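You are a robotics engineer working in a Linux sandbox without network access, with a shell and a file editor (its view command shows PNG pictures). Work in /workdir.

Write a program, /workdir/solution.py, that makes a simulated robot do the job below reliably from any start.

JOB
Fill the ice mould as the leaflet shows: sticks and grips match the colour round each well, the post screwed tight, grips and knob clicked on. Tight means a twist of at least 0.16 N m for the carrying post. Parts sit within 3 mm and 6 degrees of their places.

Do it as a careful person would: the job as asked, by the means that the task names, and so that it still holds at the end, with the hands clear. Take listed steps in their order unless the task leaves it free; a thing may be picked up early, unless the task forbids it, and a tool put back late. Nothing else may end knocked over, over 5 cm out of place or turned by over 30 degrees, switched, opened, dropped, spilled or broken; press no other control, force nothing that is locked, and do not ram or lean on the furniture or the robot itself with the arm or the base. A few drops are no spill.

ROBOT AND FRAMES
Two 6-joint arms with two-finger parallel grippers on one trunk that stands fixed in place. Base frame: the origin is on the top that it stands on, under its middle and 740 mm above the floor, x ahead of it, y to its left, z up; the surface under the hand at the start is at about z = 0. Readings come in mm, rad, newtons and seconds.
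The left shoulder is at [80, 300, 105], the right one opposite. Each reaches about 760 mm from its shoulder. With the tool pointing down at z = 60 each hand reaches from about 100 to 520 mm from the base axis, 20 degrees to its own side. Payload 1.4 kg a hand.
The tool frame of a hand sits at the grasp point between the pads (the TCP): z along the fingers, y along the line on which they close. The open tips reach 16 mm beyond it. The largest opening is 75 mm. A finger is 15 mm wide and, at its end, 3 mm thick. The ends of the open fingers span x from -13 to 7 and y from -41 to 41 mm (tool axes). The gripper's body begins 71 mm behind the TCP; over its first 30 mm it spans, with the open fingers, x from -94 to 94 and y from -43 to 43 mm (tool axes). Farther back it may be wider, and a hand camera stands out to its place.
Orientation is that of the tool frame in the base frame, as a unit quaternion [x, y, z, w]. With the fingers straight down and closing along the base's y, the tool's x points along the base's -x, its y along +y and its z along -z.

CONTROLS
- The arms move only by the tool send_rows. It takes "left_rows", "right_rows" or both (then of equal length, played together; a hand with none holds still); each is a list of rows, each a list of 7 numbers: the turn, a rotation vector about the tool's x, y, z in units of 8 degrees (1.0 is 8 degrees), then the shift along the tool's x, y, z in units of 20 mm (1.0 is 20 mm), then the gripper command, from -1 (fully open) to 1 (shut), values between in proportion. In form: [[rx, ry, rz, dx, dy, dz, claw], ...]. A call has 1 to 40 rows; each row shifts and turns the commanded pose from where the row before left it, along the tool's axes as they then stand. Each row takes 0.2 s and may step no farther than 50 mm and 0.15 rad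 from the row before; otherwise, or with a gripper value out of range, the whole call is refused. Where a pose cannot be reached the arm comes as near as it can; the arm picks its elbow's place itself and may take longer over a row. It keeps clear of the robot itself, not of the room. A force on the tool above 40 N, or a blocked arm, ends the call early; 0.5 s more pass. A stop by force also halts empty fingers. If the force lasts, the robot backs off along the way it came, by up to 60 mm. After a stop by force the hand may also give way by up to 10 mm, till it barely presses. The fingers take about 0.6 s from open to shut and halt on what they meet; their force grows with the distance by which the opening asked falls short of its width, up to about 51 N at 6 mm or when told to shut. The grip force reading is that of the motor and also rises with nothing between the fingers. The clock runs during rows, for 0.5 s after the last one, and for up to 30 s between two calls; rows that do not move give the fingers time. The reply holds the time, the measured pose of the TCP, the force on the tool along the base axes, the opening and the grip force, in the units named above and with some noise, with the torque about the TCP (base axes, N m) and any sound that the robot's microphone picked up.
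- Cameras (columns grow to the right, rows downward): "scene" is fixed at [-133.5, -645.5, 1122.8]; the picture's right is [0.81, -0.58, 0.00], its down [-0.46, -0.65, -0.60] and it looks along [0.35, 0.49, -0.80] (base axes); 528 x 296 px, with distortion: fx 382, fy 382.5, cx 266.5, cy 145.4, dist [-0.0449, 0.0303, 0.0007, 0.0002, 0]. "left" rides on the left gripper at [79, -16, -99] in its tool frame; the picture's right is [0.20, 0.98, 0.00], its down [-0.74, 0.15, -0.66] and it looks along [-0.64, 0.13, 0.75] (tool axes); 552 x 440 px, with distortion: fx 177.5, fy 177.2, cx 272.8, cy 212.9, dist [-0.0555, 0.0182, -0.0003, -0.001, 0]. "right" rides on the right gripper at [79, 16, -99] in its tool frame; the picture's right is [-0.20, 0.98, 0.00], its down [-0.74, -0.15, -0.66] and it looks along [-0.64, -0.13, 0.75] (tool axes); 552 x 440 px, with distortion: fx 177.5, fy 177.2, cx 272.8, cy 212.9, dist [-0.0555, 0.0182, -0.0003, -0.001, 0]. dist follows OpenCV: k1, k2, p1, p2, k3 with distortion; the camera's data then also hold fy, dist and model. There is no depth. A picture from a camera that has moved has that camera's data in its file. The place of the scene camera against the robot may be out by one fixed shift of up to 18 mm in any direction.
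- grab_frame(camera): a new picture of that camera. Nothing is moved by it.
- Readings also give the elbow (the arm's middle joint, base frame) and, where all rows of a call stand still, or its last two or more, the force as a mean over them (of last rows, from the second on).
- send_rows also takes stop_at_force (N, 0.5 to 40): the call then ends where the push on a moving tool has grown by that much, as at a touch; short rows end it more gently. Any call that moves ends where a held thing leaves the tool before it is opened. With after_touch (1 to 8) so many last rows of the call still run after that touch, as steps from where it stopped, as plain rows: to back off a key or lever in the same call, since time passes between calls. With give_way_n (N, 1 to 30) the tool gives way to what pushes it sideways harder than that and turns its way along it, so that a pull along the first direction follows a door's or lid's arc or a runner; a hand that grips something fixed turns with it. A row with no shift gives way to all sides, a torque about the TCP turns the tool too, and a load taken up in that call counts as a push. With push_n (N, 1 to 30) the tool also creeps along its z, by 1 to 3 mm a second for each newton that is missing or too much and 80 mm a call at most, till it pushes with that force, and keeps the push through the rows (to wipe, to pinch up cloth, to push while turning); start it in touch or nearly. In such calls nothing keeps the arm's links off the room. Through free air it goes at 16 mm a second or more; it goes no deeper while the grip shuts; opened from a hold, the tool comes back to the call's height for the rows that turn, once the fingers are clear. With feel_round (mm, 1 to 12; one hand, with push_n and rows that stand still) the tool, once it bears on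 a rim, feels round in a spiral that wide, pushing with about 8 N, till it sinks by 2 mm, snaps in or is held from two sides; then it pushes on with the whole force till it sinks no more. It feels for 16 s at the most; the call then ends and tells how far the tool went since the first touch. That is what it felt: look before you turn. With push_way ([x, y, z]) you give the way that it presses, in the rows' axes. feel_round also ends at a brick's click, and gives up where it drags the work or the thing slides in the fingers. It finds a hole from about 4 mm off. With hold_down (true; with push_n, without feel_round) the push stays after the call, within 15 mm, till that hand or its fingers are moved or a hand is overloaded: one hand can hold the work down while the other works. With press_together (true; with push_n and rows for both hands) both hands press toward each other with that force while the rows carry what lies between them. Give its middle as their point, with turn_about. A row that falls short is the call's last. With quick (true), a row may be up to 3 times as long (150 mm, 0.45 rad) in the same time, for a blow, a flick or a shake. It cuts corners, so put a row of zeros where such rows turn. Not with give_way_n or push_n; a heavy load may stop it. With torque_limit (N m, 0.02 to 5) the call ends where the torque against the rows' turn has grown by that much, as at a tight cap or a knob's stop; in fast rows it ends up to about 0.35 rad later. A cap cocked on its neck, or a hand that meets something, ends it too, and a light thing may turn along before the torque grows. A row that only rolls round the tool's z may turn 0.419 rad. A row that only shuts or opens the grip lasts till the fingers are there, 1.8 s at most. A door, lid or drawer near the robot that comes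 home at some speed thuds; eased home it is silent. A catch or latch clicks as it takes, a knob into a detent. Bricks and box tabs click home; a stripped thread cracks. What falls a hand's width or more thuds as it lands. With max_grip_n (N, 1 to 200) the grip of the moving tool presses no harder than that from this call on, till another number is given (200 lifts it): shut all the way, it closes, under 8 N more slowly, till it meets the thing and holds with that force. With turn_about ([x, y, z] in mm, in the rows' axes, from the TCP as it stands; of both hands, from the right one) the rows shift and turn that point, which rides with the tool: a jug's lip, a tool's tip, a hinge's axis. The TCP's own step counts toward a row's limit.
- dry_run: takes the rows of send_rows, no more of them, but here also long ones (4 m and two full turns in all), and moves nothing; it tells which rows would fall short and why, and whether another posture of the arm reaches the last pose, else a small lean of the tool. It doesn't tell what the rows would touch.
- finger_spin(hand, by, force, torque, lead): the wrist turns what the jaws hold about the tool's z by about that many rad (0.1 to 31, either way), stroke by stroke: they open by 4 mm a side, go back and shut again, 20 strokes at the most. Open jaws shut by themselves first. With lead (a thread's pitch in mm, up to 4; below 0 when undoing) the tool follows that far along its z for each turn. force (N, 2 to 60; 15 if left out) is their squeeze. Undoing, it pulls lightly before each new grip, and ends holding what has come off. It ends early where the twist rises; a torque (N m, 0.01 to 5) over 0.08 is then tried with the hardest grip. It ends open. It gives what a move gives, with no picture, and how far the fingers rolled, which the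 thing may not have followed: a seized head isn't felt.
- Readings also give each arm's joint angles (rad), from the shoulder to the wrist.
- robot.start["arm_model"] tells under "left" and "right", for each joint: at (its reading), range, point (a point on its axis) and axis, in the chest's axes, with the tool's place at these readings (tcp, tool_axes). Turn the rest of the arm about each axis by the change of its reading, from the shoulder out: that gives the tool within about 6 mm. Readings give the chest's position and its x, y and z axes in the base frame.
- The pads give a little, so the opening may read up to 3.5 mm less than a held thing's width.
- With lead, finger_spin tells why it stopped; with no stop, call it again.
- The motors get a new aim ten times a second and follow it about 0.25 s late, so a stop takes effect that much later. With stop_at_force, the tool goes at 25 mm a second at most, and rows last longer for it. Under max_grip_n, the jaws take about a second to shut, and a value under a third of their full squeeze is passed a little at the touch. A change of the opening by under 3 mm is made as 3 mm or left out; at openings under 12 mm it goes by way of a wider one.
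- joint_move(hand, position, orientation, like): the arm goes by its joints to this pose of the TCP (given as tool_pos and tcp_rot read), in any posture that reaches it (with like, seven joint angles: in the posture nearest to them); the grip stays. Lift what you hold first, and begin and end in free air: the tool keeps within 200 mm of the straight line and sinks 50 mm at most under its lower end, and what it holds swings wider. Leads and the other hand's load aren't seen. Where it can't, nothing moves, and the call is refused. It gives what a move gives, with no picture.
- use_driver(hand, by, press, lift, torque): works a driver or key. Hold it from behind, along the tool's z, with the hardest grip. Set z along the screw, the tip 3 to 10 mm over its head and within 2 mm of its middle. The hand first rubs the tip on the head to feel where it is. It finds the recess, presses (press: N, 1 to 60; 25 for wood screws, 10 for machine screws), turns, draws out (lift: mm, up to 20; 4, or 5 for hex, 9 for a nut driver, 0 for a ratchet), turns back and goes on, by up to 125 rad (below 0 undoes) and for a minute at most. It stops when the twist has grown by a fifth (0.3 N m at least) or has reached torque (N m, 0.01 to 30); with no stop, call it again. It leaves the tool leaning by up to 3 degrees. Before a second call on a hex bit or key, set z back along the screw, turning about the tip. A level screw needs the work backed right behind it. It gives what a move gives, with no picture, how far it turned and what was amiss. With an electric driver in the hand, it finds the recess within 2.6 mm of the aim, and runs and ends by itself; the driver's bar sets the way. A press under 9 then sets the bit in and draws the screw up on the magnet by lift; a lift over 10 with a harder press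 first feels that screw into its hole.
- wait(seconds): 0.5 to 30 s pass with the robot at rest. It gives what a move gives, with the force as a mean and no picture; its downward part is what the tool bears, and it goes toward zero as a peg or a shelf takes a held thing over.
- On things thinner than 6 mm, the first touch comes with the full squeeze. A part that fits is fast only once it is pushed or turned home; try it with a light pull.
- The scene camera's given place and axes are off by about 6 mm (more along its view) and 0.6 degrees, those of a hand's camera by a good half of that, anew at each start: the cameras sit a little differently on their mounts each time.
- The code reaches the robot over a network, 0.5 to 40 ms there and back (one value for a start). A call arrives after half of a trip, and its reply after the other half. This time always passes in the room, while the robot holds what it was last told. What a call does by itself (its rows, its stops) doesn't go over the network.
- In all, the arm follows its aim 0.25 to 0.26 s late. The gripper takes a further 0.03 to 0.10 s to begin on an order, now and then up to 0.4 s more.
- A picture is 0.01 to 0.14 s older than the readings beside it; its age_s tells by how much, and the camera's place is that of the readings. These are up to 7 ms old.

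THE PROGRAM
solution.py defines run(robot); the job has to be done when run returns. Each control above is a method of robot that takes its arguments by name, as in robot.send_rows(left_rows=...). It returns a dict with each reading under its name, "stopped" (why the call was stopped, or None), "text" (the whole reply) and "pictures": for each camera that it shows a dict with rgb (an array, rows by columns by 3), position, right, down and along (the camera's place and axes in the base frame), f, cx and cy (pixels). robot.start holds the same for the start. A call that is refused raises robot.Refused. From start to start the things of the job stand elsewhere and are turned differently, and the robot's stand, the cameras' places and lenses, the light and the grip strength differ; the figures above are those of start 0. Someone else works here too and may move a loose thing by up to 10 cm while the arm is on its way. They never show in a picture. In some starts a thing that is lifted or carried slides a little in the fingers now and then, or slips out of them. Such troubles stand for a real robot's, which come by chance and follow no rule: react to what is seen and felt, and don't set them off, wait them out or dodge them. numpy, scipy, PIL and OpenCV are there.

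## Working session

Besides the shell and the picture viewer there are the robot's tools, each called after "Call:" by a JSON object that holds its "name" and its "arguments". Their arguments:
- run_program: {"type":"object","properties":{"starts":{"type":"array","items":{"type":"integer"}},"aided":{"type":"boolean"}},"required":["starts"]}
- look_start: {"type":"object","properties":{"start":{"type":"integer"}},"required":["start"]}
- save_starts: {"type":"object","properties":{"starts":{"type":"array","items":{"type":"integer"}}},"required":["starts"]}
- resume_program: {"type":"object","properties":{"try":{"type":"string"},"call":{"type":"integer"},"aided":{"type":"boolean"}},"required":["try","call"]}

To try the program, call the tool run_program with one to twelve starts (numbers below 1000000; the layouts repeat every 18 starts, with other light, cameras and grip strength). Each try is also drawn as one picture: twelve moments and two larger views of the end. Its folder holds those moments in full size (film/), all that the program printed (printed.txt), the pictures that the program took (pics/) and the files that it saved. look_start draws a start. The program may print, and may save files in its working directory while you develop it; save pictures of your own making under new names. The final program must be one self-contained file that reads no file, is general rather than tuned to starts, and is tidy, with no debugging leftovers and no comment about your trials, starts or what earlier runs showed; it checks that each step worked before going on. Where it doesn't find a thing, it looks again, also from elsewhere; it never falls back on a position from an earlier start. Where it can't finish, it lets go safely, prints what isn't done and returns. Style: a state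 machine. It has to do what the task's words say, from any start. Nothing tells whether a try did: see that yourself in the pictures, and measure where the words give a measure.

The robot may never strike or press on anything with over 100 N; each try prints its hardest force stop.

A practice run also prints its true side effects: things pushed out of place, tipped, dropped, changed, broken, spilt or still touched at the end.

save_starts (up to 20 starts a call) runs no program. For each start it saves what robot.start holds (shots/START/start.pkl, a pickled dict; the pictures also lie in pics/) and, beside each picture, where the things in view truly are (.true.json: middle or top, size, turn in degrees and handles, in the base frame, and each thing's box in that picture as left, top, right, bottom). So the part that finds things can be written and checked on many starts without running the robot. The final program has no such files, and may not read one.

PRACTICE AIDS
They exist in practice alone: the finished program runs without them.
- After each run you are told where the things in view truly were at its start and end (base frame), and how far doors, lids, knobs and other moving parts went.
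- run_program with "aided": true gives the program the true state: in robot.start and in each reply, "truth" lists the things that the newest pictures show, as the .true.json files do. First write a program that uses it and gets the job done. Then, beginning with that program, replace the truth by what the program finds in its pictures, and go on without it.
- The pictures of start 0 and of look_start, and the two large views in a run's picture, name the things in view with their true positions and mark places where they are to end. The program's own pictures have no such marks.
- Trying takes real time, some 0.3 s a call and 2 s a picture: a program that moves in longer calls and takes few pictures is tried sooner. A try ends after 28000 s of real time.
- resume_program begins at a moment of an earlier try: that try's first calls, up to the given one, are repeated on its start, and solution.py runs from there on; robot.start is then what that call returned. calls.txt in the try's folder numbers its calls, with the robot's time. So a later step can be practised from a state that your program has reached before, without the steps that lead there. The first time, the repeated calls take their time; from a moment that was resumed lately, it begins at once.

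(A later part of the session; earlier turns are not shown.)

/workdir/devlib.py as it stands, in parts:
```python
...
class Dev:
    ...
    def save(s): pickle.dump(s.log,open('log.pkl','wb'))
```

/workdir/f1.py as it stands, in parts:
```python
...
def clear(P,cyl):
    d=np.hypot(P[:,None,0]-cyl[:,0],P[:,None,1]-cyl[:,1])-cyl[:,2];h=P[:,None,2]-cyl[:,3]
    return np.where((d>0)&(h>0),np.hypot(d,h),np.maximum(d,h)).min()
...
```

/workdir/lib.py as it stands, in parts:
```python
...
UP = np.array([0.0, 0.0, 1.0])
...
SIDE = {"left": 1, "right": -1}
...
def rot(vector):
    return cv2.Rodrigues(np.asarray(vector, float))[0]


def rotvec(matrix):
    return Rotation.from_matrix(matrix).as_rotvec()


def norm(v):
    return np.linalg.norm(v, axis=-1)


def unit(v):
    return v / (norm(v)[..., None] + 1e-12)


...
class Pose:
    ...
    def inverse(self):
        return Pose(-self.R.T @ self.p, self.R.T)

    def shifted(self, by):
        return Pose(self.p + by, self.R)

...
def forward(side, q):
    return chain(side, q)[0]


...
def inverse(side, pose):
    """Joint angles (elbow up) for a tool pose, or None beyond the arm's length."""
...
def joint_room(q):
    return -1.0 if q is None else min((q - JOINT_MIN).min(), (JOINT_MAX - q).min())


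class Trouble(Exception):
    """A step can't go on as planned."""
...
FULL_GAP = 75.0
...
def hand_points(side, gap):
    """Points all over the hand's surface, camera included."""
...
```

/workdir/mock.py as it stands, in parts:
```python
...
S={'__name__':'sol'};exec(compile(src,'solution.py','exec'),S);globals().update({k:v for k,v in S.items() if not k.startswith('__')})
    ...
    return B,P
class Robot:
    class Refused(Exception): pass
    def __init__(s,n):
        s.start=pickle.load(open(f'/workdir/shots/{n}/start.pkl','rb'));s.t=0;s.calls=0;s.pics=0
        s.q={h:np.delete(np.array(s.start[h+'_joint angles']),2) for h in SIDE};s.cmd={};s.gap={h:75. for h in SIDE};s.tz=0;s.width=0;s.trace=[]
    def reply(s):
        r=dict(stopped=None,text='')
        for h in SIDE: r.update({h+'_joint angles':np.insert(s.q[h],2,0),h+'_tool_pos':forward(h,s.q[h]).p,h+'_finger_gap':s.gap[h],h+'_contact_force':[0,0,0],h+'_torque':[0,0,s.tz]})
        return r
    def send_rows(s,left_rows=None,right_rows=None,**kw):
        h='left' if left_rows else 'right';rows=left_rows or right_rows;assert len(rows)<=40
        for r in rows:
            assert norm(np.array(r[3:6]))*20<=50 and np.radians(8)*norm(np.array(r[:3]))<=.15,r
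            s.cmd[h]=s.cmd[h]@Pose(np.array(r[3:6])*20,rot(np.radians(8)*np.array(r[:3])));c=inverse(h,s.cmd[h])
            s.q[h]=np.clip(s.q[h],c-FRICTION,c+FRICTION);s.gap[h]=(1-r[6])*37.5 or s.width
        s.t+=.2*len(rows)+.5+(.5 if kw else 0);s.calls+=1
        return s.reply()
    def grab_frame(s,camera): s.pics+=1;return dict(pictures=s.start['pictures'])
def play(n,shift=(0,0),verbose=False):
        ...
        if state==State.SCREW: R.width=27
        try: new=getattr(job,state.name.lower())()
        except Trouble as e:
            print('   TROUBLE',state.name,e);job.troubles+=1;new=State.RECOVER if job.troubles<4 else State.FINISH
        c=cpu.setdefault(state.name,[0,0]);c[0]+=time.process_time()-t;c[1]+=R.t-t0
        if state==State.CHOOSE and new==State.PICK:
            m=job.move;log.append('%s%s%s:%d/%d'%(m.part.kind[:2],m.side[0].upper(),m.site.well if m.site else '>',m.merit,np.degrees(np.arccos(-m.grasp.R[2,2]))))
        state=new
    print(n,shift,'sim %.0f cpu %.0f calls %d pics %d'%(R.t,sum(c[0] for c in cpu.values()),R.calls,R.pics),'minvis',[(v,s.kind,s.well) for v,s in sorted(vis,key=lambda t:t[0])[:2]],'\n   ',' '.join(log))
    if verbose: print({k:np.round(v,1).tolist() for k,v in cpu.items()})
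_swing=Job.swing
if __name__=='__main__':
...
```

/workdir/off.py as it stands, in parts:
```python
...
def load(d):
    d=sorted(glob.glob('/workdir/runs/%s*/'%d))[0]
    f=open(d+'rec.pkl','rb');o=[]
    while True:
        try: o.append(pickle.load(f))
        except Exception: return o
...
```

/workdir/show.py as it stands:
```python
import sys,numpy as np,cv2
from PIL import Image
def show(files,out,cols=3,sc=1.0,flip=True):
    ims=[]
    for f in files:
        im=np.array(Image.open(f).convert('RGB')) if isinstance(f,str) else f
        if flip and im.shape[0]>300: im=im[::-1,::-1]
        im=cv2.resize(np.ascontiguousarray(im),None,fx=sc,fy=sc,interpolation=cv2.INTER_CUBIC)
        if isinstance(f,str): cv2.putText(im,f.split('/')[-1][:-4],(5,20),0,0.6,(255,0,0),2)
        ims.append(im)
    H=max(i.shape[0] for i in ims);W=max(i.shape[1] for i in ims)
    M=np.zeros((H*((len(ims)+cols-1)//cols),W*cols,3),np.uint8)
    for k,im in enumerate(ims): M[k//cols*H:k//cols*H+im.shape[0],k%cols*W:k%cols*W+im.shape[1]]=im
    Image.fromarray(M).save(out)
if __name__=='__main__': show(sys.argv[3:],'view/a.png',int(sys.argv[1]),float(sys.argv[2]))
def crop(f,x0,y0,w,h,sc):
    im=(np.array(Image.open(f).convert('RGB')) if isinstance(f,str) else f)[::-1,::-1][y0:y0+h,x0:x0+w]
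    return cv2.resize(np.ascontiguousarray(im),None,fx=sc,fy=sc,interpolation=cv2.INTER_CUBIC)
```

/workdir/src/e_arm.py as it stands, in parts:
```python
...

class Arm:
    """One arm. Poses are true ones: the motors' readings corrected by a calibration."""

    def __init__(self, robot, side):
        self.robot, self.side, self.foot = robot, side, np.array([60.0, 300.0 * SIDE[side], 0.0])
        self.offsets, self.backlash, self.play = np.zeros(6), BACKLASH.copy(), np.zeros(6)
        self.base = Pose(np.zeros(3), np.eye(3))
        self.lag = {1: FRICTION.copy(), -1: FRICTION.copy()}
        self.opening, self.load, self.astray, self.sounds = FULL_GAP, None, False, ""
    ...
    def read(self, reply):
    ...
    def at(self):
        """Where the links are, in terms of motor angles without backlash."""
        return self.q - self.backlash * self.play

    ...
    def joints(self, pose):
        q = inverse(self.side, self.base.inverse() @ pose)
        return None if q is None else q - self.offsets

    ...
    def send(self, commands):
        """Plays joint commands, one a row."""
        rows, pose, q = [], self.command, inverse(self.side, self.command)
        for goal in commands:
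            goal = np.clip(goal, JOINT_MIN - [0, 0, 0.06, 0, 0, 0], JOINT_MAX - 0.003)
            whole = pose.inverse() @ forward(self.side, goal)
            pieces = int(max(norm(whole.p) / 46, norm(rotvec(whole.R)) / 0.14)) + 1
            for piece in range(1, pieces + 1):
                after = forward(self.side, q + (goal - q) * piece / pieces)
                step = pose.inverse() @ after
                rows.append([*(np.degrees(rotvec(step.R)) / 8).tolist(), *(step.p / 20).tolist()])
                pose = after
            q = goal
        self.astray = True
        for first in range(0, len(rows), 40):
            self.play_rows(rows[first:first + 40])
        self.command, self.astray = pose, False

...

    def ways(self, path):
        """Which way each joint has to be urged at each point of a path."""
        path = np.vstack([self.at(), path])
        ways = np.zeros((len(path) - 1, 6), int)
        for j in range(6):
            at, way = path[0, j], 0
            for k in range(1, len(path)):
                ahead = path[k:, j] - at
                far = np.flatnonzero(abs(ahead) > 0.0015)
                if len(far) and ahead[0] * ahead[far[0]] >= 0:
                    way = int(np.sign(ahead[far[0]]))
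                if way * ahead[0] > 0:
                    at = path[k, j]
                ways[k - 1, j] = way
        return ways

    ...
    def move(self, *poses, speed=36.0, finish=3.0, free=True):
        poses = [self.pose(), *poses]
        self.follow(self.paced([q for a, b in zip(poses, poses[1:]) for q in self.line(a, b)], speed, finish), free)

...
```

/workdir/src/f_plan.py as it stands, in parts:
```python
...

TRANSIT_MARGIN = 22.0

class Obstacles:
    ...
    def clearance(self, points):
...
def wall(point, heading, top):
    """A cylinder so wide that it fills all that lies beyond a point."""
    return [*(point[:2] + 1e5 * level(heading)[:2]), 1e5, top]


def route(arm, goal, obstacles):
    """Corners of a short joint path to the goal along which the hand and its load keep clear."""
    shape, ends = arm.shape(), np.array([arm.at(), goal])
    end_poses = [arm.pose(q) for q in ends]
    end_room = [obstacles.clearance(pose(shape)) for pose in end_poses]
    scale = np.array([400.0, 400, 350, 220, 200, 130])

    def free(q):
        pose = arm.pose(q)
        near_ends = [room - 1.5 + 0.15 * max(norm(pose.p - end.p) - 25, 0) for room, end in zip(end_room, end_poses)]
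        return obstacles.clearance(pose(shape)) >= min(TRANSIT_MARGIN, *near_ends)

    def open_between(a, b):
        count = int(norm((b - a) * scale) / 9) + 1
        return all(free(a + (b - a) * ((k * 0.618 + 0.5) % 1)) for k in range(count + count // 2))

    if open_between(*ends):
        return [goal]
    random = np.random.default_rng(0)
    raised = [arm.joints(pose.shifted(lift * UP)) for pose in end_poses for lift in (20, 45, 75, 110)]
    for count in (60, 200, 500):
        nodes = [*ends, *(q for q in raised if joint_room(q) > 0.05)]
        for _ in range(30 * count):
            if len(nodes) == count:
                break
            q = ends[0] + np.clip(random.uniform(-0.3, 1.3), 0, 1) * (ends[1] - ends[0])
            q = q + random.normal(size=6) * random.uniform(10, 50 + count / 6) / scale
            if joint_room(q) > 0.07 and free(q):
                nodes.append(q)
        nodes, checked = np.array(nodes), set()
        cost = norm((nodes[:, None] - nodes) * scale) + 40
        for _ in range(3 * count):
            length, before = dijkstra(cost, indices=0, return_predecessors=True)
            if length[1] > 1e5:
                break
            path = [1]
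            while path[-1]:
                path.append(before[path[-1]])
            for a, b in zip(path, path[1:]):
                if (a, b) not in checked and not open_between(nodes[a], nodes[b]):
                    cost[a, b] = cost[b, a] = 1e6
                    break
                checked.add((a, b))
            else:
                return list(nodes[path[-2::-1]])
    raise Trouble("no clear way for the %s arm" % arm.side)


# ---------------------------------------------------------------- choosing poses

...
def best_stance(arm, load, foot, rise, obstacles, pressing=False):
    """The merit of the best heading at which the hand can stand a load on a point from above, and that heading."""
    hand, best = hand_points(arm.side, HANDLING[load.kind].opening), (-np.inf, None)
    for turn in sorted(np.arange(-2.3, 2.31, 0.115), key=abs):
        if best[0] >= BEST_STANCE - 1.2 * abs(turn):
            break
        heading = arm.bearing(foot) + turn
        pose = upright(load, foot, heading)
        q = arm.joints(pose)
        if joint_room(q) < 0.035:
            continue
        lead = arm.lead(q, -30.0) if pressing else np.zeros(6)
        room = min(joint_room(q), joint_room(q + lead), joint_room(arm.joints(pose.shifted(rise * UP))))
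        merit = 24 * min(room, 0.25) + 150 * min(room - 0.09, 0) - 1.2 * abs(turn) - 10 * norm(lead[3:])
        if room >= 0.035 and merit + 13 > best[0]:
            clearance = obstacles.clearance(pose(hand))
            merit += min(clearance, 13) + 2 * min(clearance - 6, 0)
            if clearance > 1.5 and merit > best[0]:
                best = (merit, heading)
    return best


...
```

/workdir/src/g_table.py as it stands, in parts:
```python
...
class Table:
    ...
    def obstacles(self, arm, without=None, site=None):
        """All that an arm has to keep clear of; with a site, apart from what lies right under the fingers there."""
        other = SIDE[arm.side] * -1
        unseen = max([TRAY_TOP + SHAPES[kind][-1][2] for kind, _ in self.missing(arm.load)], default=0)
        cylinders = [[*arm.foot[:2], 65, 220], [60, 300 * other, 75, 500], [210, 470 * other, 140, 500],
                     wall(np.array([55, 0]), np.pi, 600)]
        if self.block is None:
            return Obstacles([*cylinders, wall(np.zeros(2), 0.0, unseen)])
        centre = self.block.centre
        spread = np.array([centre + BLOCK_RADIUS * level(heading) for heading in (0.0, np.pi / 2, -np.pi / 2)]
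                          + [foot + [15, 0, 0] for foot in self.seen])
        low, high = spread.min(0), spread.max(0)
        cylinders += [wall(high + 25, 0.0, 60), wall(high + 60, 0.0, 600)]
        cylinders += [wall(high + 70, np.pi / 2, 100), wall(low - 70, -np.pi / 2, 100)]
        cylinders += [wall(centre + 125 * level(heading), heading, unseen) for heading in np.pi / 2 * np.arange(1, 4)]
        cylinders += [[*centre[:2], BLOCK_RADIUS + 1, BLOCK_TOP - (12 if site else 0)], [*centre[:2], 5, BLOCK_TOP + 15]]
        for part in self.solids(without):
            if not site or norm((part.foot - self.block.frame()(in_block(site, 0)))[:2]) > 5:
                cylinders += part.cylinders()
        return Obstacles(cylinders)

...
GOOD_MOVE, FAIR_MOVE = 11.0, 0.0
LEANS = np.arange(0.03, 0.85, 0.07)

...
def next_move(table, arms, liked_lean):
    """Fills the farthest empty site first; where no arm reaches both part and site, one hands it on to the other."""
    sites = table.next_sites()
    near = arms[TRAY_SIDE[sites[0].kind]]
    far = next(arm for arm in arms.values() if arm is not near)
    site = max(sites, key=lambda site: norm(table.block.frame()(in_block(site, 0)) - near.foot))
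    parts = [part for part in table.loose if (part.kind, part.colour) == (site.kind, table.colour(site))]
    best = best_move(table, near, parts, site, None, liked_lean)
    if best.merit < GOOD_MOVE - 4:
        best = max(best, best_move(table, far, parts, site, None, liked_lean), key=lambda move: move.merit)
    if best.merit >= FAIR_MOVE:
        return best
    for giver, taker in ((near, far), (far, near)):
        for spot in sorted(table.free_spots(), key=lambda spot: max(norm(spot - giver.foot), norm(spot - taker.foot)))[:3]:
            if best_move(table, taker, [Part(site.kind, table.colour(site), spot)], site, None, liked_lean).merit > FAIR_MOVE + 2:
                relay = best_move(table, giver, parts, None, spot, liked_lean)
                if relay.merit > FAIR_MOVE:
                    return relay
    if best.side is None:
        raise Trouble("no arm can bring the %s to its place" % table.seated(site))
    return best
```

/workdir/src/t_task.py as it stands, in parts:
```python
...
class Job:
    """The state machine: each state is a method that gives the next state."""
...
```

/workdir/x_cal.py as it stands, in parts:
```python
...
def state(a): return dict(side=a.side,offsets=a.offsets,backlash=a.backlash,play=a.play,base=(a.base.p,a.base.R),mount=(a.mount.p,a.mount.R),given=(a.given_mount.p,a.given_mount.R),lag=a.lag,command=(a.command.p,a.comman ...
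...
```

```bash
cd /workdir; python3 - <<'E'
from PIL import Image
ims=[Image.open(f'shots/{s}/pics/000_scene.png') if 0 else None for s in (1,2)]
import glob
fs=[sorted(glob.glob(f'shots/{s}/pics/*scene.png'))[0] for s in (1,2,5,9)]
W=Image.new('RGB',(1584,888))
for i,f in enumerate(fs): W.paste(Image.open(f).resize((792,444),Image.LANCZOS),(792*(i%2),444*(i//2)))
W.save('view/a.png')
E
ls runs/017_start1 runs/017_start1/film
```

```text
runs/017_start1:
calls.txt
dry.pkl
film
film.png
log.txt
pics
printed.txt
rec.pkl
solution.py

runs/017_start1/film:
00_0s.png
01_0s.png
02_0s.png
03_0s.png
04_0s.png
05_0s.png
06_4s.png
07_4s.png
08_4s.png
09_4s.png
10_4s.png
11_4s.png
```

View /workdir/view/a.png

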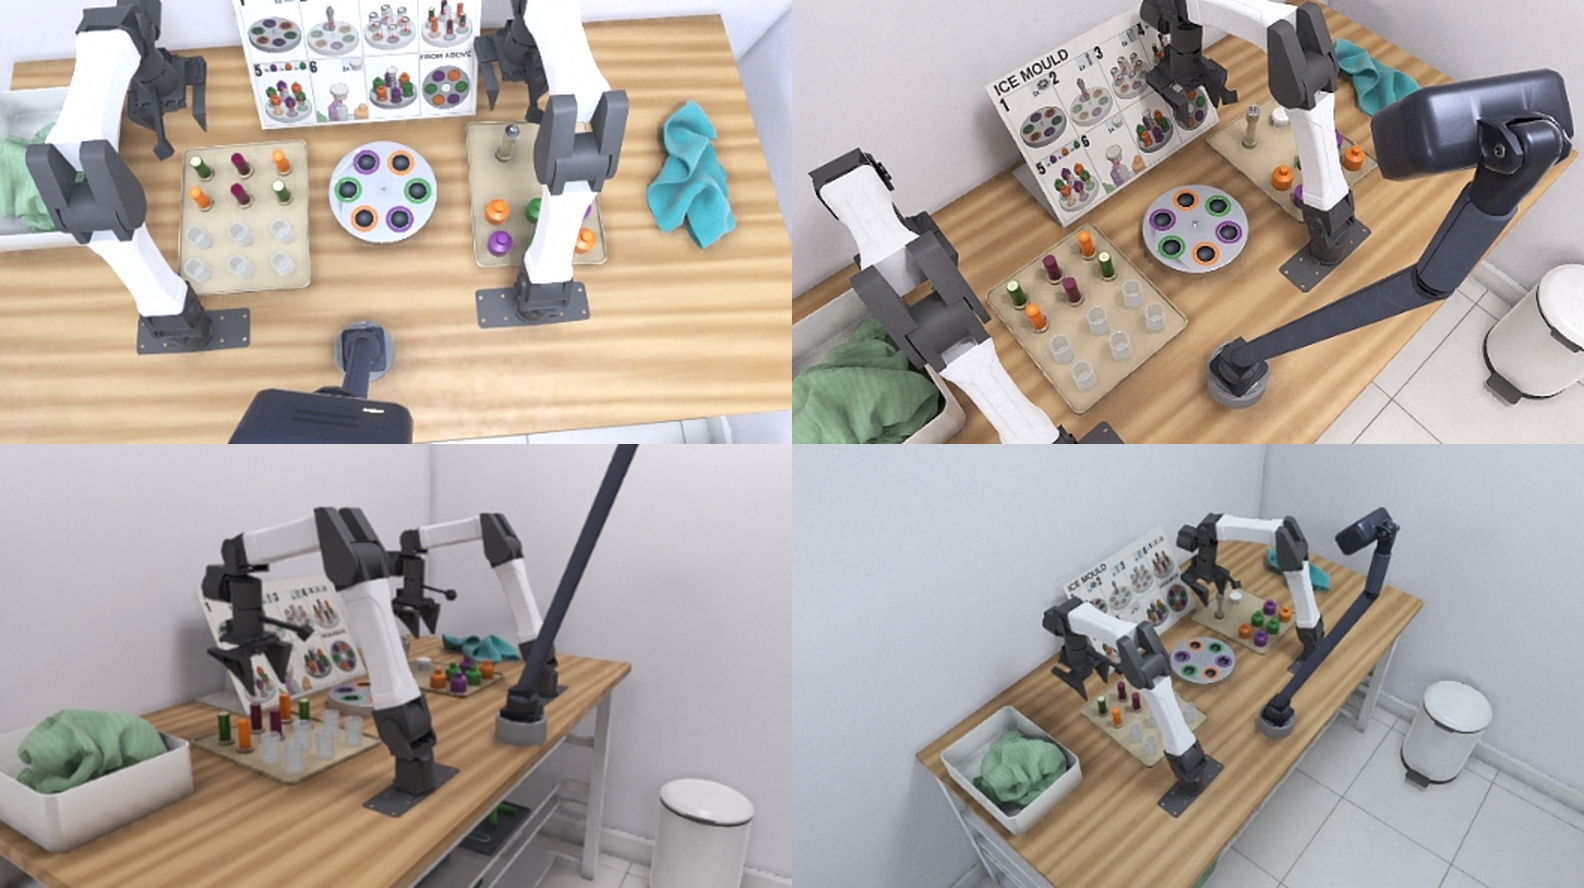

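```bash
cd /workdir; python3 - <<'E'
import re
def sub(f,a,b,n=1):
    s=open(f).read();assert s.count(a)>=1,(f,a);open(f,'w').write(s.replace(a,b,n))
sub('src/g_table.py','''        cylinders = [[*arm.foot[:2], 65, 220], [60, 300 * other, 75, 500], [210, 470 * other, 140, 500],
                     wall(np.array([55, 0]), np.pi, 600)]
''','''        cylinders = [[*arm.foot[:2], 60, 115], [*arm.foot[:2], 38, 180], [60, 300 * other, 70, 500], [210, 470 * other, 140, 500],
                     [0, 0, 60, 600], wall(np.zeros(2), np.pi, 600)]   # the robot itself and its camera's pole
''')
sub('src/e_arm.py','''    def ways(self, path):''','''    def allows(self, pose):
        """Whether the robot lets the hand come down to a pose, as it keeps a wide berth of its own body."""
        hand = pose(hand_points(self.side, FULL_GAP))
        foot = min((self.foot, self.foot * [1, -1, 1]), key=lambda foot: norm(foot - pose.p))
        if norm((hand - foot)[:, :2]).min() > 95:
            return True
        outward, rows, before = unit((pose.p - foot) * [1, 1, 0]), [], self.command
        for shift in (70 * outward + 80 * UP, -7 * outward - 4 * UP):
            after = forward(self.side, self.joints(pose)).shifted(shift)
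            rows.append([*as_row(before.inverse() @ after), -0.3])
            before = after
        return "row 2" not in self.robot.dry_run(**{self.side + "_rows": rows})["text"]

    def ways(self, path):''')
sub('src/e_arm.py','''                step = pose.inverse() @ after
                rows.append([*(np.degrees(rotvec(step.R)) / 8).tolist(), *(step.p / 20).tolist()])
''','''                rows.append(as_row(pose.inverse() @ after))
''')
sub('src/e_arm.py','''class Arm:''','''def as_row(step):
    return [*(np.degrees(rotvec(step.R)) / 8).tolist(), *(step.p / 20).tolist()]


class Arm:''')
sub('src/f_plan.py','if clearance > 1.5 and merit > best[0]:','if clearance > 1.5 and merit > best[0] and arm.allows(pose):')
s=open('src/f_plan.py').read()
a=s.index('def route(');b=s.index('# ---------------------------------------------------------------- choosing poses')
s=s[:a]+'''def route(arm, goal, obstacles):
    """Corners of a short joint path to the goal along which the hand and its load keep clear."""
    shape, ends = arm.shape(), np.array([arm.at(), goal])
    end_poses = [arm.pose(q) for q in ends]
    end_room = [obstacles.clearance(pose(shape)) for pose in end_poses]
    scale, random = np.array([400.0, 400, 350, 220, 200, 130]), np.random.default_rng(0)
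    raised = [arm.joints(pose.shifted(lift * UP)) for pose in end_poses for lift in (20, 45, 75, 110)]

    def free(q):
        pose = arm.pose(q)
        near_ends = [room - 1.5 + margin / 160 * max(norm(pose.p - end.p) - 25, 0) for room, end in zip(end_room, end_poses)]
        return obstacles.clearance(pose(shape)) >= min(margin, *near_ends)

    def open_between(a, b):
        count = int(norm((b - a) * scale) / 9) + 1
        return all(free(a + (b - a) * ((k * 0.618 + 0.5) % 1)) for k in range(count + count // 2))

    for margin, count in TRANSIT_MARGINS:
        if open_between(*ends):
            return [goal]
        nodes = [*ends, *(q for q in raised if joint_room(q) > 0.05)]
        for _ in range(30 * count):
            if len(nodes) == count:
                break
            q = ends[0] + np.clip(random.uniform(-0.3, 1.3), 0, 1) * (ends[1] - ends[0])
            q = q + random.normal(size=6) * random.uniform(10, 50 + count / 5) / scale
            if joint_room(q) > 0.07 and free(q):
                nodes.append(q)
        nodes, checked = np.array(nodes), set()
        cost = norm((nodes[:, None] - nodes) * scale) + 40
        for _ in range(3 * count):
            length, before = dijkstra(cost, indices=0, return_predecessors=True)
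            if length[1] > 1e5:
                break
            path = [1]
            while path[-1]:
                path.append(before[path[-1]])
            for a, b in zip(path, path[1:]):
                if (a, b) not in checked and not open_between(nodes[a], nodes[b]):
                    cost[a, b] = cost[b, a] = 1e6
                    break
                checked.add((a, b))
            else:
                return list(nodes[path[-2::-1]])
    raise Trouble("no clear way for the %s arm" % arm.side)


'''+s[b:]
s=s.replace('TRANSIT_MARGIN = 22.0','TRANSIT_MARGINS = ((22.0, 60), (17.0, 120), (12.0, 200), (8.0, 300))   # each with the number of waypoints to be tried')
open('src/f_plan.py','w').write(s)
sub('src/g_table.py','LEANS = np.arange(0.03, 0.85, 0.07)','LEANS = np.arange(-0.32, 0.85, 0.07)')
sub('src/g_table.py','for giver, taker in ((near, far), (far, near)):','for giver, taker in ((near, near), (near, far), (far, near)):')
sub('mock.py','''    def grab_frame(s,camera)''','''    def dry_run(s,**kw):
        h='left' if 'left_rows' in kw else 'right';p=s.cmd[h];s.dry=getattr(s,'dry',0)+1
        for r in kw[h+'_rows']: p=p@Pose(np.array(r[3:6])*20,rot(np.radians(8)*np.array(r[:3])))
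        return dict(text='row 2' if body_room(h,p)<0 else '')
    def grab_frame(s,camera)''')
sub('mock.py','class Robot:','''def body_room(h,p):
    o=[]
    for c,r in (((91,-19*SIDE[h],-82),72),((-1,41,-10),73),((-1,-41,-10),73),((0,59,-55),70),((0,-59,-55),70)):
        for y in (300,-300):
            Q=p(np.array(c,float))-[65,y,0];o.append(np.hypot(norm(Q[:2]),max(Q[2]-99,0))-r)
    return min(o)
class Robot:''')
sub('mock.py','''            s.q[h]=np.clip''','''            if body_room(h,s.cmd[h])<0: print('   BODY',h,s.cmd[h].p,round(body_room(h,s.cmd[h])))
            s.q[h]=np.clip''')
sub('mock.py',"'minvis',","'dry',getattr(R,'dry',0),'margins',dict(MARG),'minvis',")
sub('mock.py',"    vis=[]\n","""    vis=[];MARG=Counter()
    def rt(arm,goal,ob):
        t=time.process_time();r=_route(arm,goal,ob);t=time.process_time()-t
        if t>.7: MARG['%s%s'%(state.name,job.move.site and job.move.site.kind)]+=round(t,1)
        return r
    S['route']=rt
""")
sub('mock.py',"_swing=Job.swing","_swing=Job.swing;_route=route")
E
./mk.sh dev; export OMP_NUM_THREADS=1; (python3 mock.py 0 1 2 3 4 5 6 7 8 > /tmp/m1.txt 2>&1 &  python3 mock.py 9 10 11 12 13 14 15 16 17 > /tmp/m2.txt 2>&1; wait); cat /tmp/m1.txt /tmp/m2.txt
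```

```text
The mould is filled.
0 (0, 0) sim 592 cpu 7 calls 262 pics 152 dry 21 margins {} minvis [(98, 'grip', 0), (99, 'stick', 5)] 
    poRNone:18/21 tuL5:14/13 tuL4:16/13 tuL0:16/13 tuL3:16/25 tuL1:17/25 tuL2:18/25 stL5:18/21 stL4:18/21 stL0:18/21 stL3:18/21 stL1:18/21 stL2:18/21 grR0:17/21 grR1:17/21 grR5:17/21 grR2:17/21 grR4:17/21 grR3:17/21 knRNone:16/21
   BODY left [150.24 280.9   88.56] -3
   BODY left [150.24 280.9   88.56] -3
The mould is filled.
1 (0, 0) sim 622 cpu 8 calls 255 pics 153 dry 197 margins {} minvis [(97, 'stick', 5), (101, 'stick', 5)] 
    poRNone:18/21 tuL5:16/13 tuL4:17/13 tuL0:11/1 tuL3:16/25 tuL1:17/25 tuL2:18/25 stL5:18/21 stL4:18/21 stL0:18/21 stL3:18/21 stL1:18/21 stL2:18/21 grR0:17/17 grR1:17/21 grR5:16/9 grR2:17/21 grR4:17/21 grR3:17/21 knRNone:17/21
The mould is filled.
2 (0, 0) sim 627 cpu 8 calls 253 pics 151 dry 88 margins {} minvis [(97, 'grip', 5), (98, 'grip', 0)] 
    poRNone:18/21 tuR4:17/25 tuL5:7/41 tuL3:15/33 tuL0:16/29 tuL2:17/25 tuL1:18/25 stL4:12/45 stL5:14/33 stL3:16/21 stL0:18/21 stL2:18/21 stL1:18/21 grR0:16/17 grR1:17/21 grR5:17/21 grR2:17/21 grR4:17/21 grR3:17/21 knRNone:17/21
The mould is filled.
3 (0, 0) sim 608 cpu 7 calls 266 pics 152 dry 19 margins {} minvis [(91, 'stick', 5), (91, 'grip', 0)] 
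    poRNone:18/21 tuL5:15/17 tuL4:17/13 tuL0:16/13 tuL3:17/25 tuL1:17/25 tuL2:18/25 stL5:18/21 stL4:18/21 stL0:18/21 stL3:18/21 stL1:18/21 stL2:18/21 grR0:16/25 grR1:16/21 grR5:17/21 grR2:17/21 grR4:17/21 grR3:17/21 knRNone:16/25
The mould is filled.
4 (0, 0) sim 618 cpu 8 calls 260 pics 152 dry 18 margins {} minvis [(88, 'grip', 0), (91, 'grip', 0)] 
    poRNone:18/21 tuR5:17/13 tuL4:10/45 tuL0:12/33 tuL3:16/29 tuL1:17/25 tuL2:18/25 stR5:18/21 stL4:15/41 stL0:18/25 stL3:17/21 stL1:18/21 stL2:18/21 grR0:17/21 grR1:17/21 grR5:17/21 grR2:17/21 grR4:17/21 grR3:17/21 knRNone:17/21
The mould is filled.
5 (0, 0) sim 615 cpu 7 calls 266 pics 152 dry 24 margins {} minvis [(89, 'stick', 5), (92, 'stick', 5)] 
    poRNone:18/21 tuL5:15/17 tuL4:15/13 tuL0:15/13 tuL3:17/25 tuL1:17/25 tuL2:18/25 stL5:16/21 stL4:17/21 stL0:18/21 stL3:18/21 stL1:18/21 stL2:18/21 grR0:17/21 grR1:17/21 grR5:17/21 grR2:17/21 grR4:17/21 grR3:17/21 knRNone:16/25
The mould is filled.
6 (0, 0) sim 608 cpu 8 calls 267 pics 153 dry 21 margins {'CARRYtube': 0.8, 'CARRYstick': 0.8} minvis [(88, 'grip', 0), (91, 'grip', 0)] 
    poRNone:18/21 tuL5:17/13 tuL4:17/13 tuL0:16/13 tuL3:16/25 tuL1:17/25 tuL2:18/25 stL5:18/21 stL4:18/21 stL0:18/21 stL3:18/21 stL1:18/21 stL2:18/21 grR0:16/21 grR1:17/21 grR5:17/21 grR2:17/21 grR4:17/21 grR3:17/21 knRNone:16/25
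The mould is filled.
7 (0, 0) sim 601 cpu 7 calls 258 pics 152 dry 23 margins {} minvis [(89, 'stick', 5), (90, 'stick', 5)] 
    poRNone:18/21 tuR5:16/13 tuL4:8/45 tuL0:16/33 tuL3:16/29 tuL1:17/25 tuL2:18/25 stL5:14/45 stL4:14/37 stL0:18/21 stL3:18/21 stL1:18/21 stL2:18/21 grR0:17/21 grR1:17/21 grR5:17/21 grR2:17/21 grR4:17/21 grR3:17/21 knRNone:17/21
The mould is filled.
8 (0, 0) sim 611 cpu 7 calls 261 pics 153 dry 11 margins {'CARRYtube': 0.7} minvis [(95, 'grip', 0), (97, 'stick', 5)] 
    poRNone:18/21 tuR5:17/13 tuR4:17/25 tuL0:11/37 tuL3:16/33 tuL1:17/25 tuL2:18/25 stR5:18/21 stL4:8/45 stL0:17/33 stL3:17/29 stL1:18/21 stL2:18/21 grR0:17/21 grR5:17/21 grR1:17/21 grR4:17/21 grR2:17/21 grR3:17/21 knRNone:17/21
The mould is filled.
9 (0, 0) sim 600 cpu 7 calls 254 pics 152 dry 39 margins {} minvis [(90, 'grip', 0), (94, 'grip', 0)] 
    poRNone:18/21 tuL5:15/13 tuL4:15/13 tuL0:16/13 tuL3:16/25 tuL1:17/25 tuL2:18/25 stL5:18/21 stL4:18/21 stL0:18/21 stL3:18/21 stL1:18/21 stL2:18/21 grR0:17/21 grR1:17/21 grR5:17/21 grR2:17/21 grR4:17/21 grR3:17/21 knRNone:17/21
The mould is filled.
10 (0, 0) sim 608 cpu 8 calls 262 pics 152 dry 44 margins {} minvis [(86, 'stick', 5), (90, 'stick', 5)] 
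    poRNone:18/21 tuL5:17/13 tuL4:17/13 tuL0:16/13 tuL3:17/25 tuL1:17/25 tuL2:18/25 stL5:18/21 stL4:18/21 stL0:18/21 stL3:18/21 stL1:18/21 stL2:18/21 grR0:17/21 grR1:17/21 grR5:17/21 grR2:17/21 grR4:17/21 grR3:17/21 knRNone:17/21
The mould is filled.
11 (0, 0) sim 610 cpu 7 calls 254 pics 152 dry 38 margins {} minvis [(93, 'grip', 0), (95, 'grip', 0)] 
    poRNone:18/21 tuL4:14/17 tuL5:14/17 tuL3:16/29 tuL0:16/29 tuL2:18/25 tuL1:18/25 stL4:17/21 stL5:17/21 stL3:18/21 stL0:18/21 stL2:18/21 stL1:18/21 grR0:17/21 grR1:17/21 grR5:17/21 grR2:17/21 grR4:17/21 grR3:17/21 knRNone:17/21
The mould is filled.
12 (0, 0) sim 613 cpu 8 calls 262 pics 152 dry 42 margins {'PICKtube': 1.0} minvis [(93, 'stick', 5), (98, 'grip', 0)] 
    poRNone:18/21 tuL5:17/13 tuL4:17/13 tuL0:16/13 tuL3:16/25 tuL1:17/25 tuL2:18/25 stL5:18/21 stL4:18/21 stL0:18/21 stL3:18/21 stL1:18/21 stL2:18/21 grR0:17/21 grR1:17/21 grR5:17/21 grR2:17/21 grR4:17/21 grR3:17/21 knRNone:17/21
The mould is filled.
13 (0, 0) sim 602 cpu 7 calls 254 pics 152 dry 37 margins {} minvis [(97, 'stick', 5), (100, 'stick', 5)] 
    poRNone:18/21 tuL5:17/13 tuL4:17/13 tuL0:15/13 tuL3:16/25 tuL1:17/25 tuL2:18/25 stL5:18/21 stL4:18/21 stL0:18/21 stL3:18/21 stL1:18/21 stL2:18/21 grR0:17/21 grR1:17/21 grR5:17/21 grR2:17/21 grR4:17/21 grR3:17/21 knRNone:17/21
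The mould is filled.
14 (0, 0) sim 614 cpu 8 calls 256 pics 152 dry 12 margins {} minvis [(95, 'grip', 0), (99, 'stick', 5)] 
    poRNone:18/21 tuR5:17/13 tuR4:17/25 tuL0:13/45 tuL3:16/33 tuL1:17/25 tuL2:18/25 stR5:18/21 stR4:18/25 stL0:17/33 stL3:16/29 stL1:18/21 stL2:18/21 grR0:17/21 grR5:17/21 grR1:17/21 grR4:17/21 grR2:17/21 grR3:17/21 knRNone:17/21
The mould is filled.
15 (0, 0) sim 604 cpu 7 calls 254 pics 152 dry 46 margins {'CARRYstick': 0.7} minvis [(98, 'stick', 5), (100, 'grip', 0)] 
    poRNone:18/21 tuL5:17/13 tuL4:17/13 tuL0:16/13 tuL3:16/25 tuL1:17/25 tuL2:18/25 stL5:18/21 stL4:18/21 stL0:18/21 stL3:18/21 stL1:18/21 stL2:18/21 grR0:17/21 grR1:17/21 grR5:17/21 grR2:17/21 grR4:17/21 grR3:17/21 knRNone:16/25
The mould is filled.
16 (0, 0) sim 608 cpu 8 calls 266 pics 152 dry 22 margins {'CARRYtube': 1.2} minvis [(91, 'stick', 5), (94, 'grip', 0)] 
    poRNone:18/21 tuL5:14/17 tuL4:15/13 tuL0:15/13 tuL3:17/25 tuL1:17/25 tuL2:18/25 stL5:18/25 stL4:17/21 stL0:18/21 stL3:18/21 stL1:18/21 stL2:18/21 grR0:16/25 grR1:16/25 grR5:17/21 grR2:17/21 grR4:17/21 grR3:17/21 knRNone:16/25
The mould is filled.
17 (0, 0) sim 600 cpu 6 calls 262 pics 152 dry 24 margins {} minvis [(97, 'grip', 0), (99, 'stick', 5)] 
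    poRNone:18/21 tuL5:17/13 tuL4:17/13 tuL0:16/13 tuL3:16/25 tuL1:17/25 tuL2:18/25 stL5:18/21 stL4:18/21 stL0:18/21 stL3:18/21 stL1:18/21 stL2:18/21 grR0:17/21 grR1:17/21 grR5:17/21 grR2:17/21 grR4:17/21 grR3:17/21 knRNone:16/21
```

```bash
cd /workdir; head -c 1200 e11.py; echo; ls runs; ls runs/016*; head -20 runs/016*/calls.txt; cat runs/016*/printed.txt | tail -20 | cut -c1-300; du -sh runs; df -h . | tail -1
```

```text
def run(robot):
    A,b=resume(robot,'011_start0');d=robot.saved;a=A['left'];load=Part('tube',None,[18.1,.2,36.0],d['load'][1]+[-.008,0,.003]);hd=d['hd'];W=b.well(d['k']);G=Pose(*d['G'])
    P=[p for p in world(robot,b) if p.foot[2]<10];blk=(*b.centre[:2],b.turn)
    a.lag={1:FRICTION.copy(),-1:FRICTION.copy()}
    a.jaws(0,max_grip_n=200)
    rel=lambda:G.inverse()(a.pose()(load.foot))-W
    a.arrive(upright(load,G(W+UP*5),hd),load.foot,1.3)
    a.follow([a.joints(upright(load,G(W+UP*z),hd)) for z in (-4,-13,-22)],learn=False);print(rel(),a.force)
    let_go(robot,a,44);shot(robot,a,'tube',block=blk);tell(robot,'tube',W)
    tube=Part('tube',None,W-20*UP)
    stick=min([p for p in P if p.kind=='stick'],key=lambda p:norm(p.foot-[397,185,0]));P.remove(stick);print(stick)
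    load=pick(robot,a,stick,attitude(0,rad(22)),P,obstacles(b,P+[stick,tube]),200)
    load,G=bring(robot,a,b,load,W+30*UP,hd,[tube],obstacles(b,P+[tube]));tell(robot,'stick',W)
    for zs in ((26,17),(8,-1),(-8,-12)):
        a.follow([a.joints(upright(load,G(W+UP*z),hd)) for z in zs],learn=False);print(zs,rel(),a.force)
    shot(robot,a,'stickin',block=blk);tell(robot,'stick',W)
    let_go(robot,a,36);shot(robot,a
002_start1
003_start3
004_start3
005_start3
006_start3
007_start4
007_start9
008_start0
008_start16
008_start2
008_start8
009_start0
010_start0
011_start0
012_start0
013_start0
014_start0
015_start0
016_start1
017_start1
calls.txt
film
film.png
log.txt
pics
printed.txt
rec.pkl
solution.py
1 0.1 s dry_run
2 0.1 s dry_run
3 0.1 s dry_run
4 0.2 s dry_run
5 0.2 s dry_run
6 0.2 s dry_run
7 0.3 s dry_run
8 0.3 s dry_run
9 0.3 s dry_run
10 0.4 s dry_run
11 0.4 s dry_run
12 0.4 s dry_run
13 0.5 s dry_run
14 0.5 s dry_run
15 0.5 s dry_run
16 0.6 s dry_run
17 0.6 s dry_run
18 0.6 s dry_run
19 0.7 s dry_run
20 0.7 s dry_run
64(1.2), np.float64(1.35), np.float64(1.5), np.float64(1.65), np.float64(1.8)] left hand would fall short: row 10, 11, 12, 13, 14, 15, 16, 17, 18, 19, 20, 21, 22, 23, 24, 25 (row 10: the arm would meet the robot's body; short by 0.0 mm and 0.07 rad; another posture of the arm reaches the last pose)

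{'dry_run': (24, 24)} first 1
real 24 s, cpu 1 s, 24 calls
449M	runs
/dev/vda        252G  1.9G   80G   3% /
```

```bash
cd /workdir; cat x_cal.py; sed -n 1,12p runs/015_start0/calls.txt; tail -5 runs/015_start0/calls.txt;  sed -n 1,5p runs/014_start0/calls.txt; tail -3 runs/014_start0/calls.txt; tail -12 runs/015_start0/printed.txt | cut -c1-250; ls runs/015_start0/pics | head; python3 - <<'E'
from off import load
R=load('015');r=[x for x in R if x[0]=='grab_frame'][0][2];print(r.keys());print(r['truth'][:3]);p=list(r['pictures'].values())[0];print({k:v for k,v in p.items() if k!='rgb'})
r=[x for x in R if x[0]=='send_rows'][0][2];print(r.keys());print(r['text'])
E
```

```text
def lift_off(arm):
    p=arm.pose().p;s=SIDE[arm.side]
    arm.move(Pose(p+[0,0,40],attitude(0,np.radians(14))),Pose([340,310*s,200],attitude(0,np.radians(25))))
def rough_obstacles(b):
    c=b.centre
    return Obstacles([[*c[:2],102,46],[c[0],c[1]-1e4,1e4-135,120],[c[0],c[1]+1e4,1e4-130,66],[c[0]+1e4,c[1],1e4-135,500],[60,300,60,150],[60,-300,60,150]])
def find_block(arm,view):
    across=np.cross(UP,unit(view.pose.R[:,2]*[1,1,0]))
    poses=[view.pose.turned(t*across,view.pose.p).shifted(-160*t*UP) for t in (0,.05,-.05,.1,-.1)]
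    (sc,b),pose=max(((search_block(view,p),p) for p in poses),key=lambda t:t[0][0])
    keep,view.pose=view.pose,pose
    f=fit_rings(view,b,shift=15,tilt=.06,reaches=(10,7,4,2.5,2,2));view.pose=keep
    print('search',sc,b.centre,f and f[2])
    return b,f
def calibration_poses(arm,b,view,count=7):
    rng=np.random.default_rng(0);ob=rough_obstacles(b);H=hand_points(arm.side,75);Q=[]
    ring=np.vstack([b.well(np.arange(6))+d for d in 22*level(np.arange(4)*np.pi/2)])
    az=np.arctan2(b.centre[1]-300*SIDE[arm.side],b.centre[0]-60)
    for _ in range(3000):
        T=Pose(b.centre+rng.uniform([-130,-130,50],[70,130,170]),attitude(az+rng.uniform(-1.1,1.1),rng.uniform(0,.65)))
        q=arm.joints(T)
        if joint_room(q)<.1: continue
        cam=T@arm.mount;d=cam.p-b.centre
        if norm(d)>250 or d[2]<.6*norm(d) or view.sees(view.pixels(ring,cam)).mean()<.9 or ob.clearance(T(H))<28: continue
        Q.append(q)
    Q=np.array(Q);w=np.array([1,2,2,1.5,1.5,.7]);S=[arm.at()]
    for _ in range(count): S.append(Q[norm((Q[:,None]-np.array(S))*w).min(1).argmax()])
    print(len(Q),'candidates')
    out=[S.pop(0)]
    while S: out.append(S.pop(int(np.argmin([norm(q-out[-1]) for q in S]))))
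    return out[1:]
def travel(arm,q,ob,load=None,**kw):
    H=hand_points(arm.side,max(arm.gap,arm.opening))
    if load is not None: H=np.vstack([H,load])
    arm.follow(arm.paced(route(arm,q,H,ob)),**kw)
def calibrate(robot,arm):
    s=SIDE[arm.side];rad=np.radians
    v0=View(robot.start['pictures'][arm.side])
    arm.move(Pose([290,-50+150*s,190],attitude(-s*rad(45),rad(20))))
    v=arm.look();views=[v0,v];fing=fit_fingers(views,arm.given_mount)
    b,f=find_block(arm,v)
    sight=[(v,b.frame().inverse()@f[0])];b=arm.calibrate(sight,fing)
    for q in calibration_poses(arm,b,v):
        travel(arm,q,rough_obstacles(b));v=arm.look();views.append(v)
        f=fit_rings(v,b,shift=10,tilt=.04,reaches=(10,7,4,2.5,2))
        if f is None:
            print('LOST');b2,f=find_block(arm,v);b=b2;sight=[]
        print('  pred err',f[0].p-v.pose.p,np.degrees(rotvec(f[0].R@v.pose.R.T)),'%.2f'%f[2])
        sight.append((v,b.frame().inverse()@f[0]));b=arm.calibrate(sight,fit_fingers(views,arm.given_mount))
    print(arm.side,'off',arm.offsets*1000,'back',arm.backlash*1000,'base',rotvec(arm.base.R)*1000,arm.base([60,300*s,0]),'misfit',arm.misfit.std(0),'block',b.centre,np.degrees(b.turn))
    return b
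def link(A,B):
    """turn each arm about its own foot so that both see the block in one place"""
    feet={h:np.array([60.,300*SIDE[h],0]) for h in A}
    def fr(h,x): return B[h].frame().turned(UP*x[0],feet[h]).shifted([x[1],x[2],0])
    def res(x):
        a,b=fr('left',x[:3]),fr('right',x[3:])
        return np.r_[(a.p-b.p)[:2]/.05,wrap(rotvec(a.R@b.R.T)[2],np.pi/3)/.0005,x/[.02,8,8,.02,8,8]]
    x=least_squares(res,np.zeros(6),x_scale=[.01,1,1]*2).x;print('link',x*[1000,1,1,1000,1,1])
    for h,y in (('left',x[:3]),('right',x[3:])): A[h].base=A[h].base.turned(UP*y[0],feet[h]).shifted([y[1],y[2],0])
    f=fr('left',x[:3]);return Block(*f.p[:2],np.arctan2(f.R[1,0],f.R[0,0]))
def state(a): return dict(side=a.side,offsets=a.offsets,backlash=a.backlash,play=a.play,base=(a.base.p,a.base.R),mount=(a.mount.p,a.mount.R),given=(a.given_mount.p,a.given_mount.R),lag=a.lag,command=(a.command.p,a.command.R),opening=a.opening,q=a.q,gap=a.gap,weight=a.weight)
def restore(a,d):
    a.weight=d.get('weight',0.)
    a.offsets,a.backlash,a.play,a.lag,a.opening,a.q,a.gap=[d[k] for k in('offsets','backlash','play','lag','opening','q','gap')]
    a.base,a.mount,a.given_mount,a.command=[Pose(*d[k]) for k in('base','mount','given','command')]
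def shot(robot,a,tag,**kw):
    v=a.look();robot.note('shot',what=tag,arm=state(a),**kw);return v
def park(a,ob): travel(a,a.joints(Pose([320,320*SIDE[a.side],200],attitude(0,np.radians(25)))),ob)
def prelude(robot):
    A={h:Arm(robot,h) for h in SIDE};B={}
    for a in A.values(): lift_off(a)
    for h,a in A.items():
        B[h]=calibrate(robot,a);park(a,rough_obstacles(B[h]))
    b=link(A,B);print('block',b.centre,np.degrees(b.turn),[ (t['centre'],t['yaw']+120) for t in robot.truth or [] if 'block' in t['name']])
    robot.note('cal',arms={h:state(a) for h,a in A.items()},block=(*b.centre[:2],b.turn),n=robot.n)
    return A,b
def checkpoint(robot,A,b,**kw):
    robot.note('cal',arms={h:state(a) for h,a in A.items()},block=(*b.centre[:2],b.turn),n=robot.n+getattr(robot,'n0',0),**kw);print('CHECKPOINT',robot.n+getattr(robot,'n0',0))
def resume(robot,run,n=None):
    import pickle,glob
    f=open(sorted(glob.glob('/workdir/runs/%s*/rec.pkl'%run))[0],'rb');N=[];first=pickle.load(f)[2]
    while True:
        try: x=pickle.load(f)
        except Exception: break
        if x[:2]==('note','cal') and n in (None,x[2]['n']): N.append(x[2])
    d=N[-1];A={}
    for h in SIDE:
        a=A[h]=Arm.__new__(Arm);a.robot,a.side=robot,h;restore(a,d['arms'][h])
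    robot.n0=d['n'];robot.saved=d
    return A,Block(*d['block'])
def reblock(a,b,solids=(),v=None):
    v=v or a.look();f=fit_rings(v,b,solids,shift=4,tilt=.01,reaches=(7,4,2.5,2))
    return v,v.pose@f[0].inverse()@b.frame()
def say(a,tag=''):
    print(tag,'p',a.pose().p,'dq',(inverse(a.side,a.command)-a.q)*1000,'F',a.force,'T',np.array(a.reply[a.side+'_torque']),'gap %.1f'%a.gap,a.reply[a.side+'_finger_force'])
1 2.8 s send_rows
2 5.5 s send_rows
3 8.9 s send_rows
4 8.9 s grab_frame
5 12.4 s send_rows
6 12.5 s grab_frame
7 16.6 s send_rows
8 16.6 s grab_frame
9 19.5 s send_rows
10 19.6 s grab_frame
11 22.3 s send_rows
12 22.3 s grab_frame
132 255.3 s send_rows
133 256.6 s send_rows
134 256.7 s grab_frame
135 257.6 s send_rows
136 258.8 s send_rows
1 2.8 s send_rows
2 5.5 s send_rows
3 8.9 s send_rows
4 8.9 s grab_frame
5 12.4 s send_rows
105 149.8 s send_rows
106 150.7 s send_rows
107 150.8 s grab_frame
 q in self.line(a, b)], speed), **options)
                                                                         ~~~~~~~~~^^^^^^
  File "solution.py", line 692, in line
    raise Trouble("a pose is out of the %s arm's reach" % self.side)
<run_path>.Trouble: a pose is out of the right arm's reach

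{'send_rows': (79, 689), 'grab_frame': (10, 17)} first 15
real 707 s, cpu 1 s, 89 calls
063_right.json
063_right.png
065_right.json
065_right.png
077_right.json
077_right.png
089_right.json
089_right.png
102_right.json
102_right.png
dict_keys(['stopped', 'text', 'taken', 'truth', 'pictures'])
[{'name': 'freezer block', 'centre': [353.0, -12.0, 22.0], 'size': [200.0, 200.0, 44.0], 'yaw': -84.0, 'tilt': 0, 'foot_top_z': [0.0, 44.0]}, {'name': 'mould tube', 'centre': [262.0, 335.0, 29.0], 'size': [34.0, 34.0, 50.0], 'yaw': -90.0, 'tilt': 0, 'foot_top_z': [4.0, 54.0]}, {'name': 'cucumber stick', 'centre': [397.0, 185.0, 34.0], 'size': [23.0, 23.0, 60.0], 'yaw': -90.0, 'tilt': 0, 'foot_top_z': [4.0, 64.0]}]
{'position': array([ 404.7, -111.3,  211.7]), 'right': array([-0.92, -0.39,  0.02]), 'down': array([-0.14,  0.39,  0.91]), 'along': array([-0.36,  0.83, -0.42]), 'f': 177.5, 'cx': 272.8, 'cy': 212.9, 'fy': 177.2, 'dist': array([-0.06,  0.02, -0.  , -0.  ,  0.  ]), 'model': 'radial', 'age_s': 0.046}
dict_keys(['stopped', 'text', 'time', 'left_tool_pos', 'left_tcp_rot', 'left_contact_force', 'left_torque', 'left_finger_gap', 'left_finger_force', 'left_joint angles', 'left_elbow', 'right_tool_pos', 'right_tcp_rot', 'right_contact_force', 'right_torque', 'right_finger_gap', 'right_finger_force', 'right_joint angles', 'right_elbow', "right joints allow a turn about the tool's z of", 'chest position', 'chest axes', 'truth', 'pictures'])
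time: 89.9
left_tool_pos: [321.2, 330.2, 198.3]
left_tcp_rot: [-0.023, 0.974, 0.016, 0.225]
left_contact_force: [2.1, 1.0, 1.8]
left_torque: [-0.07, 0.04, -0.11]
left_finger_gap: 75.0
left_finger_force: 0.0
left_joint angles: [-0.11, -0.248, 0.0, 1.766, 1.168, 1.564, -0.061]
left_elbow: [16.0, 294.9, 361.2]
right_tool_pos: [358.9, -6.2, 154.3]
right_tcp_rot: [0.863, -0.458, -0.169, -0.126]
right_contact_force: [-9.3, -6.5, -6.6]
right_torque: [-0.04, -0.15, -0.08]
right_finger_gap: 26.8
right_finger_force: 50.8
right_joint angles: [0.716, 0.52, 0.0, 1.038, 1.463, 1.164, -1.424]
right_elbow: [174.1, -200.9, 334.0]
right joints allow a turn about the tool's z of: [0.349, -0.524]
chest position: [0.1, -0.0, 105.0]
chest axes: [[1.0, 0.0, 0.0], [0.0, 1.0, 0.0], [0.0, 0.0, 1.0]]
```

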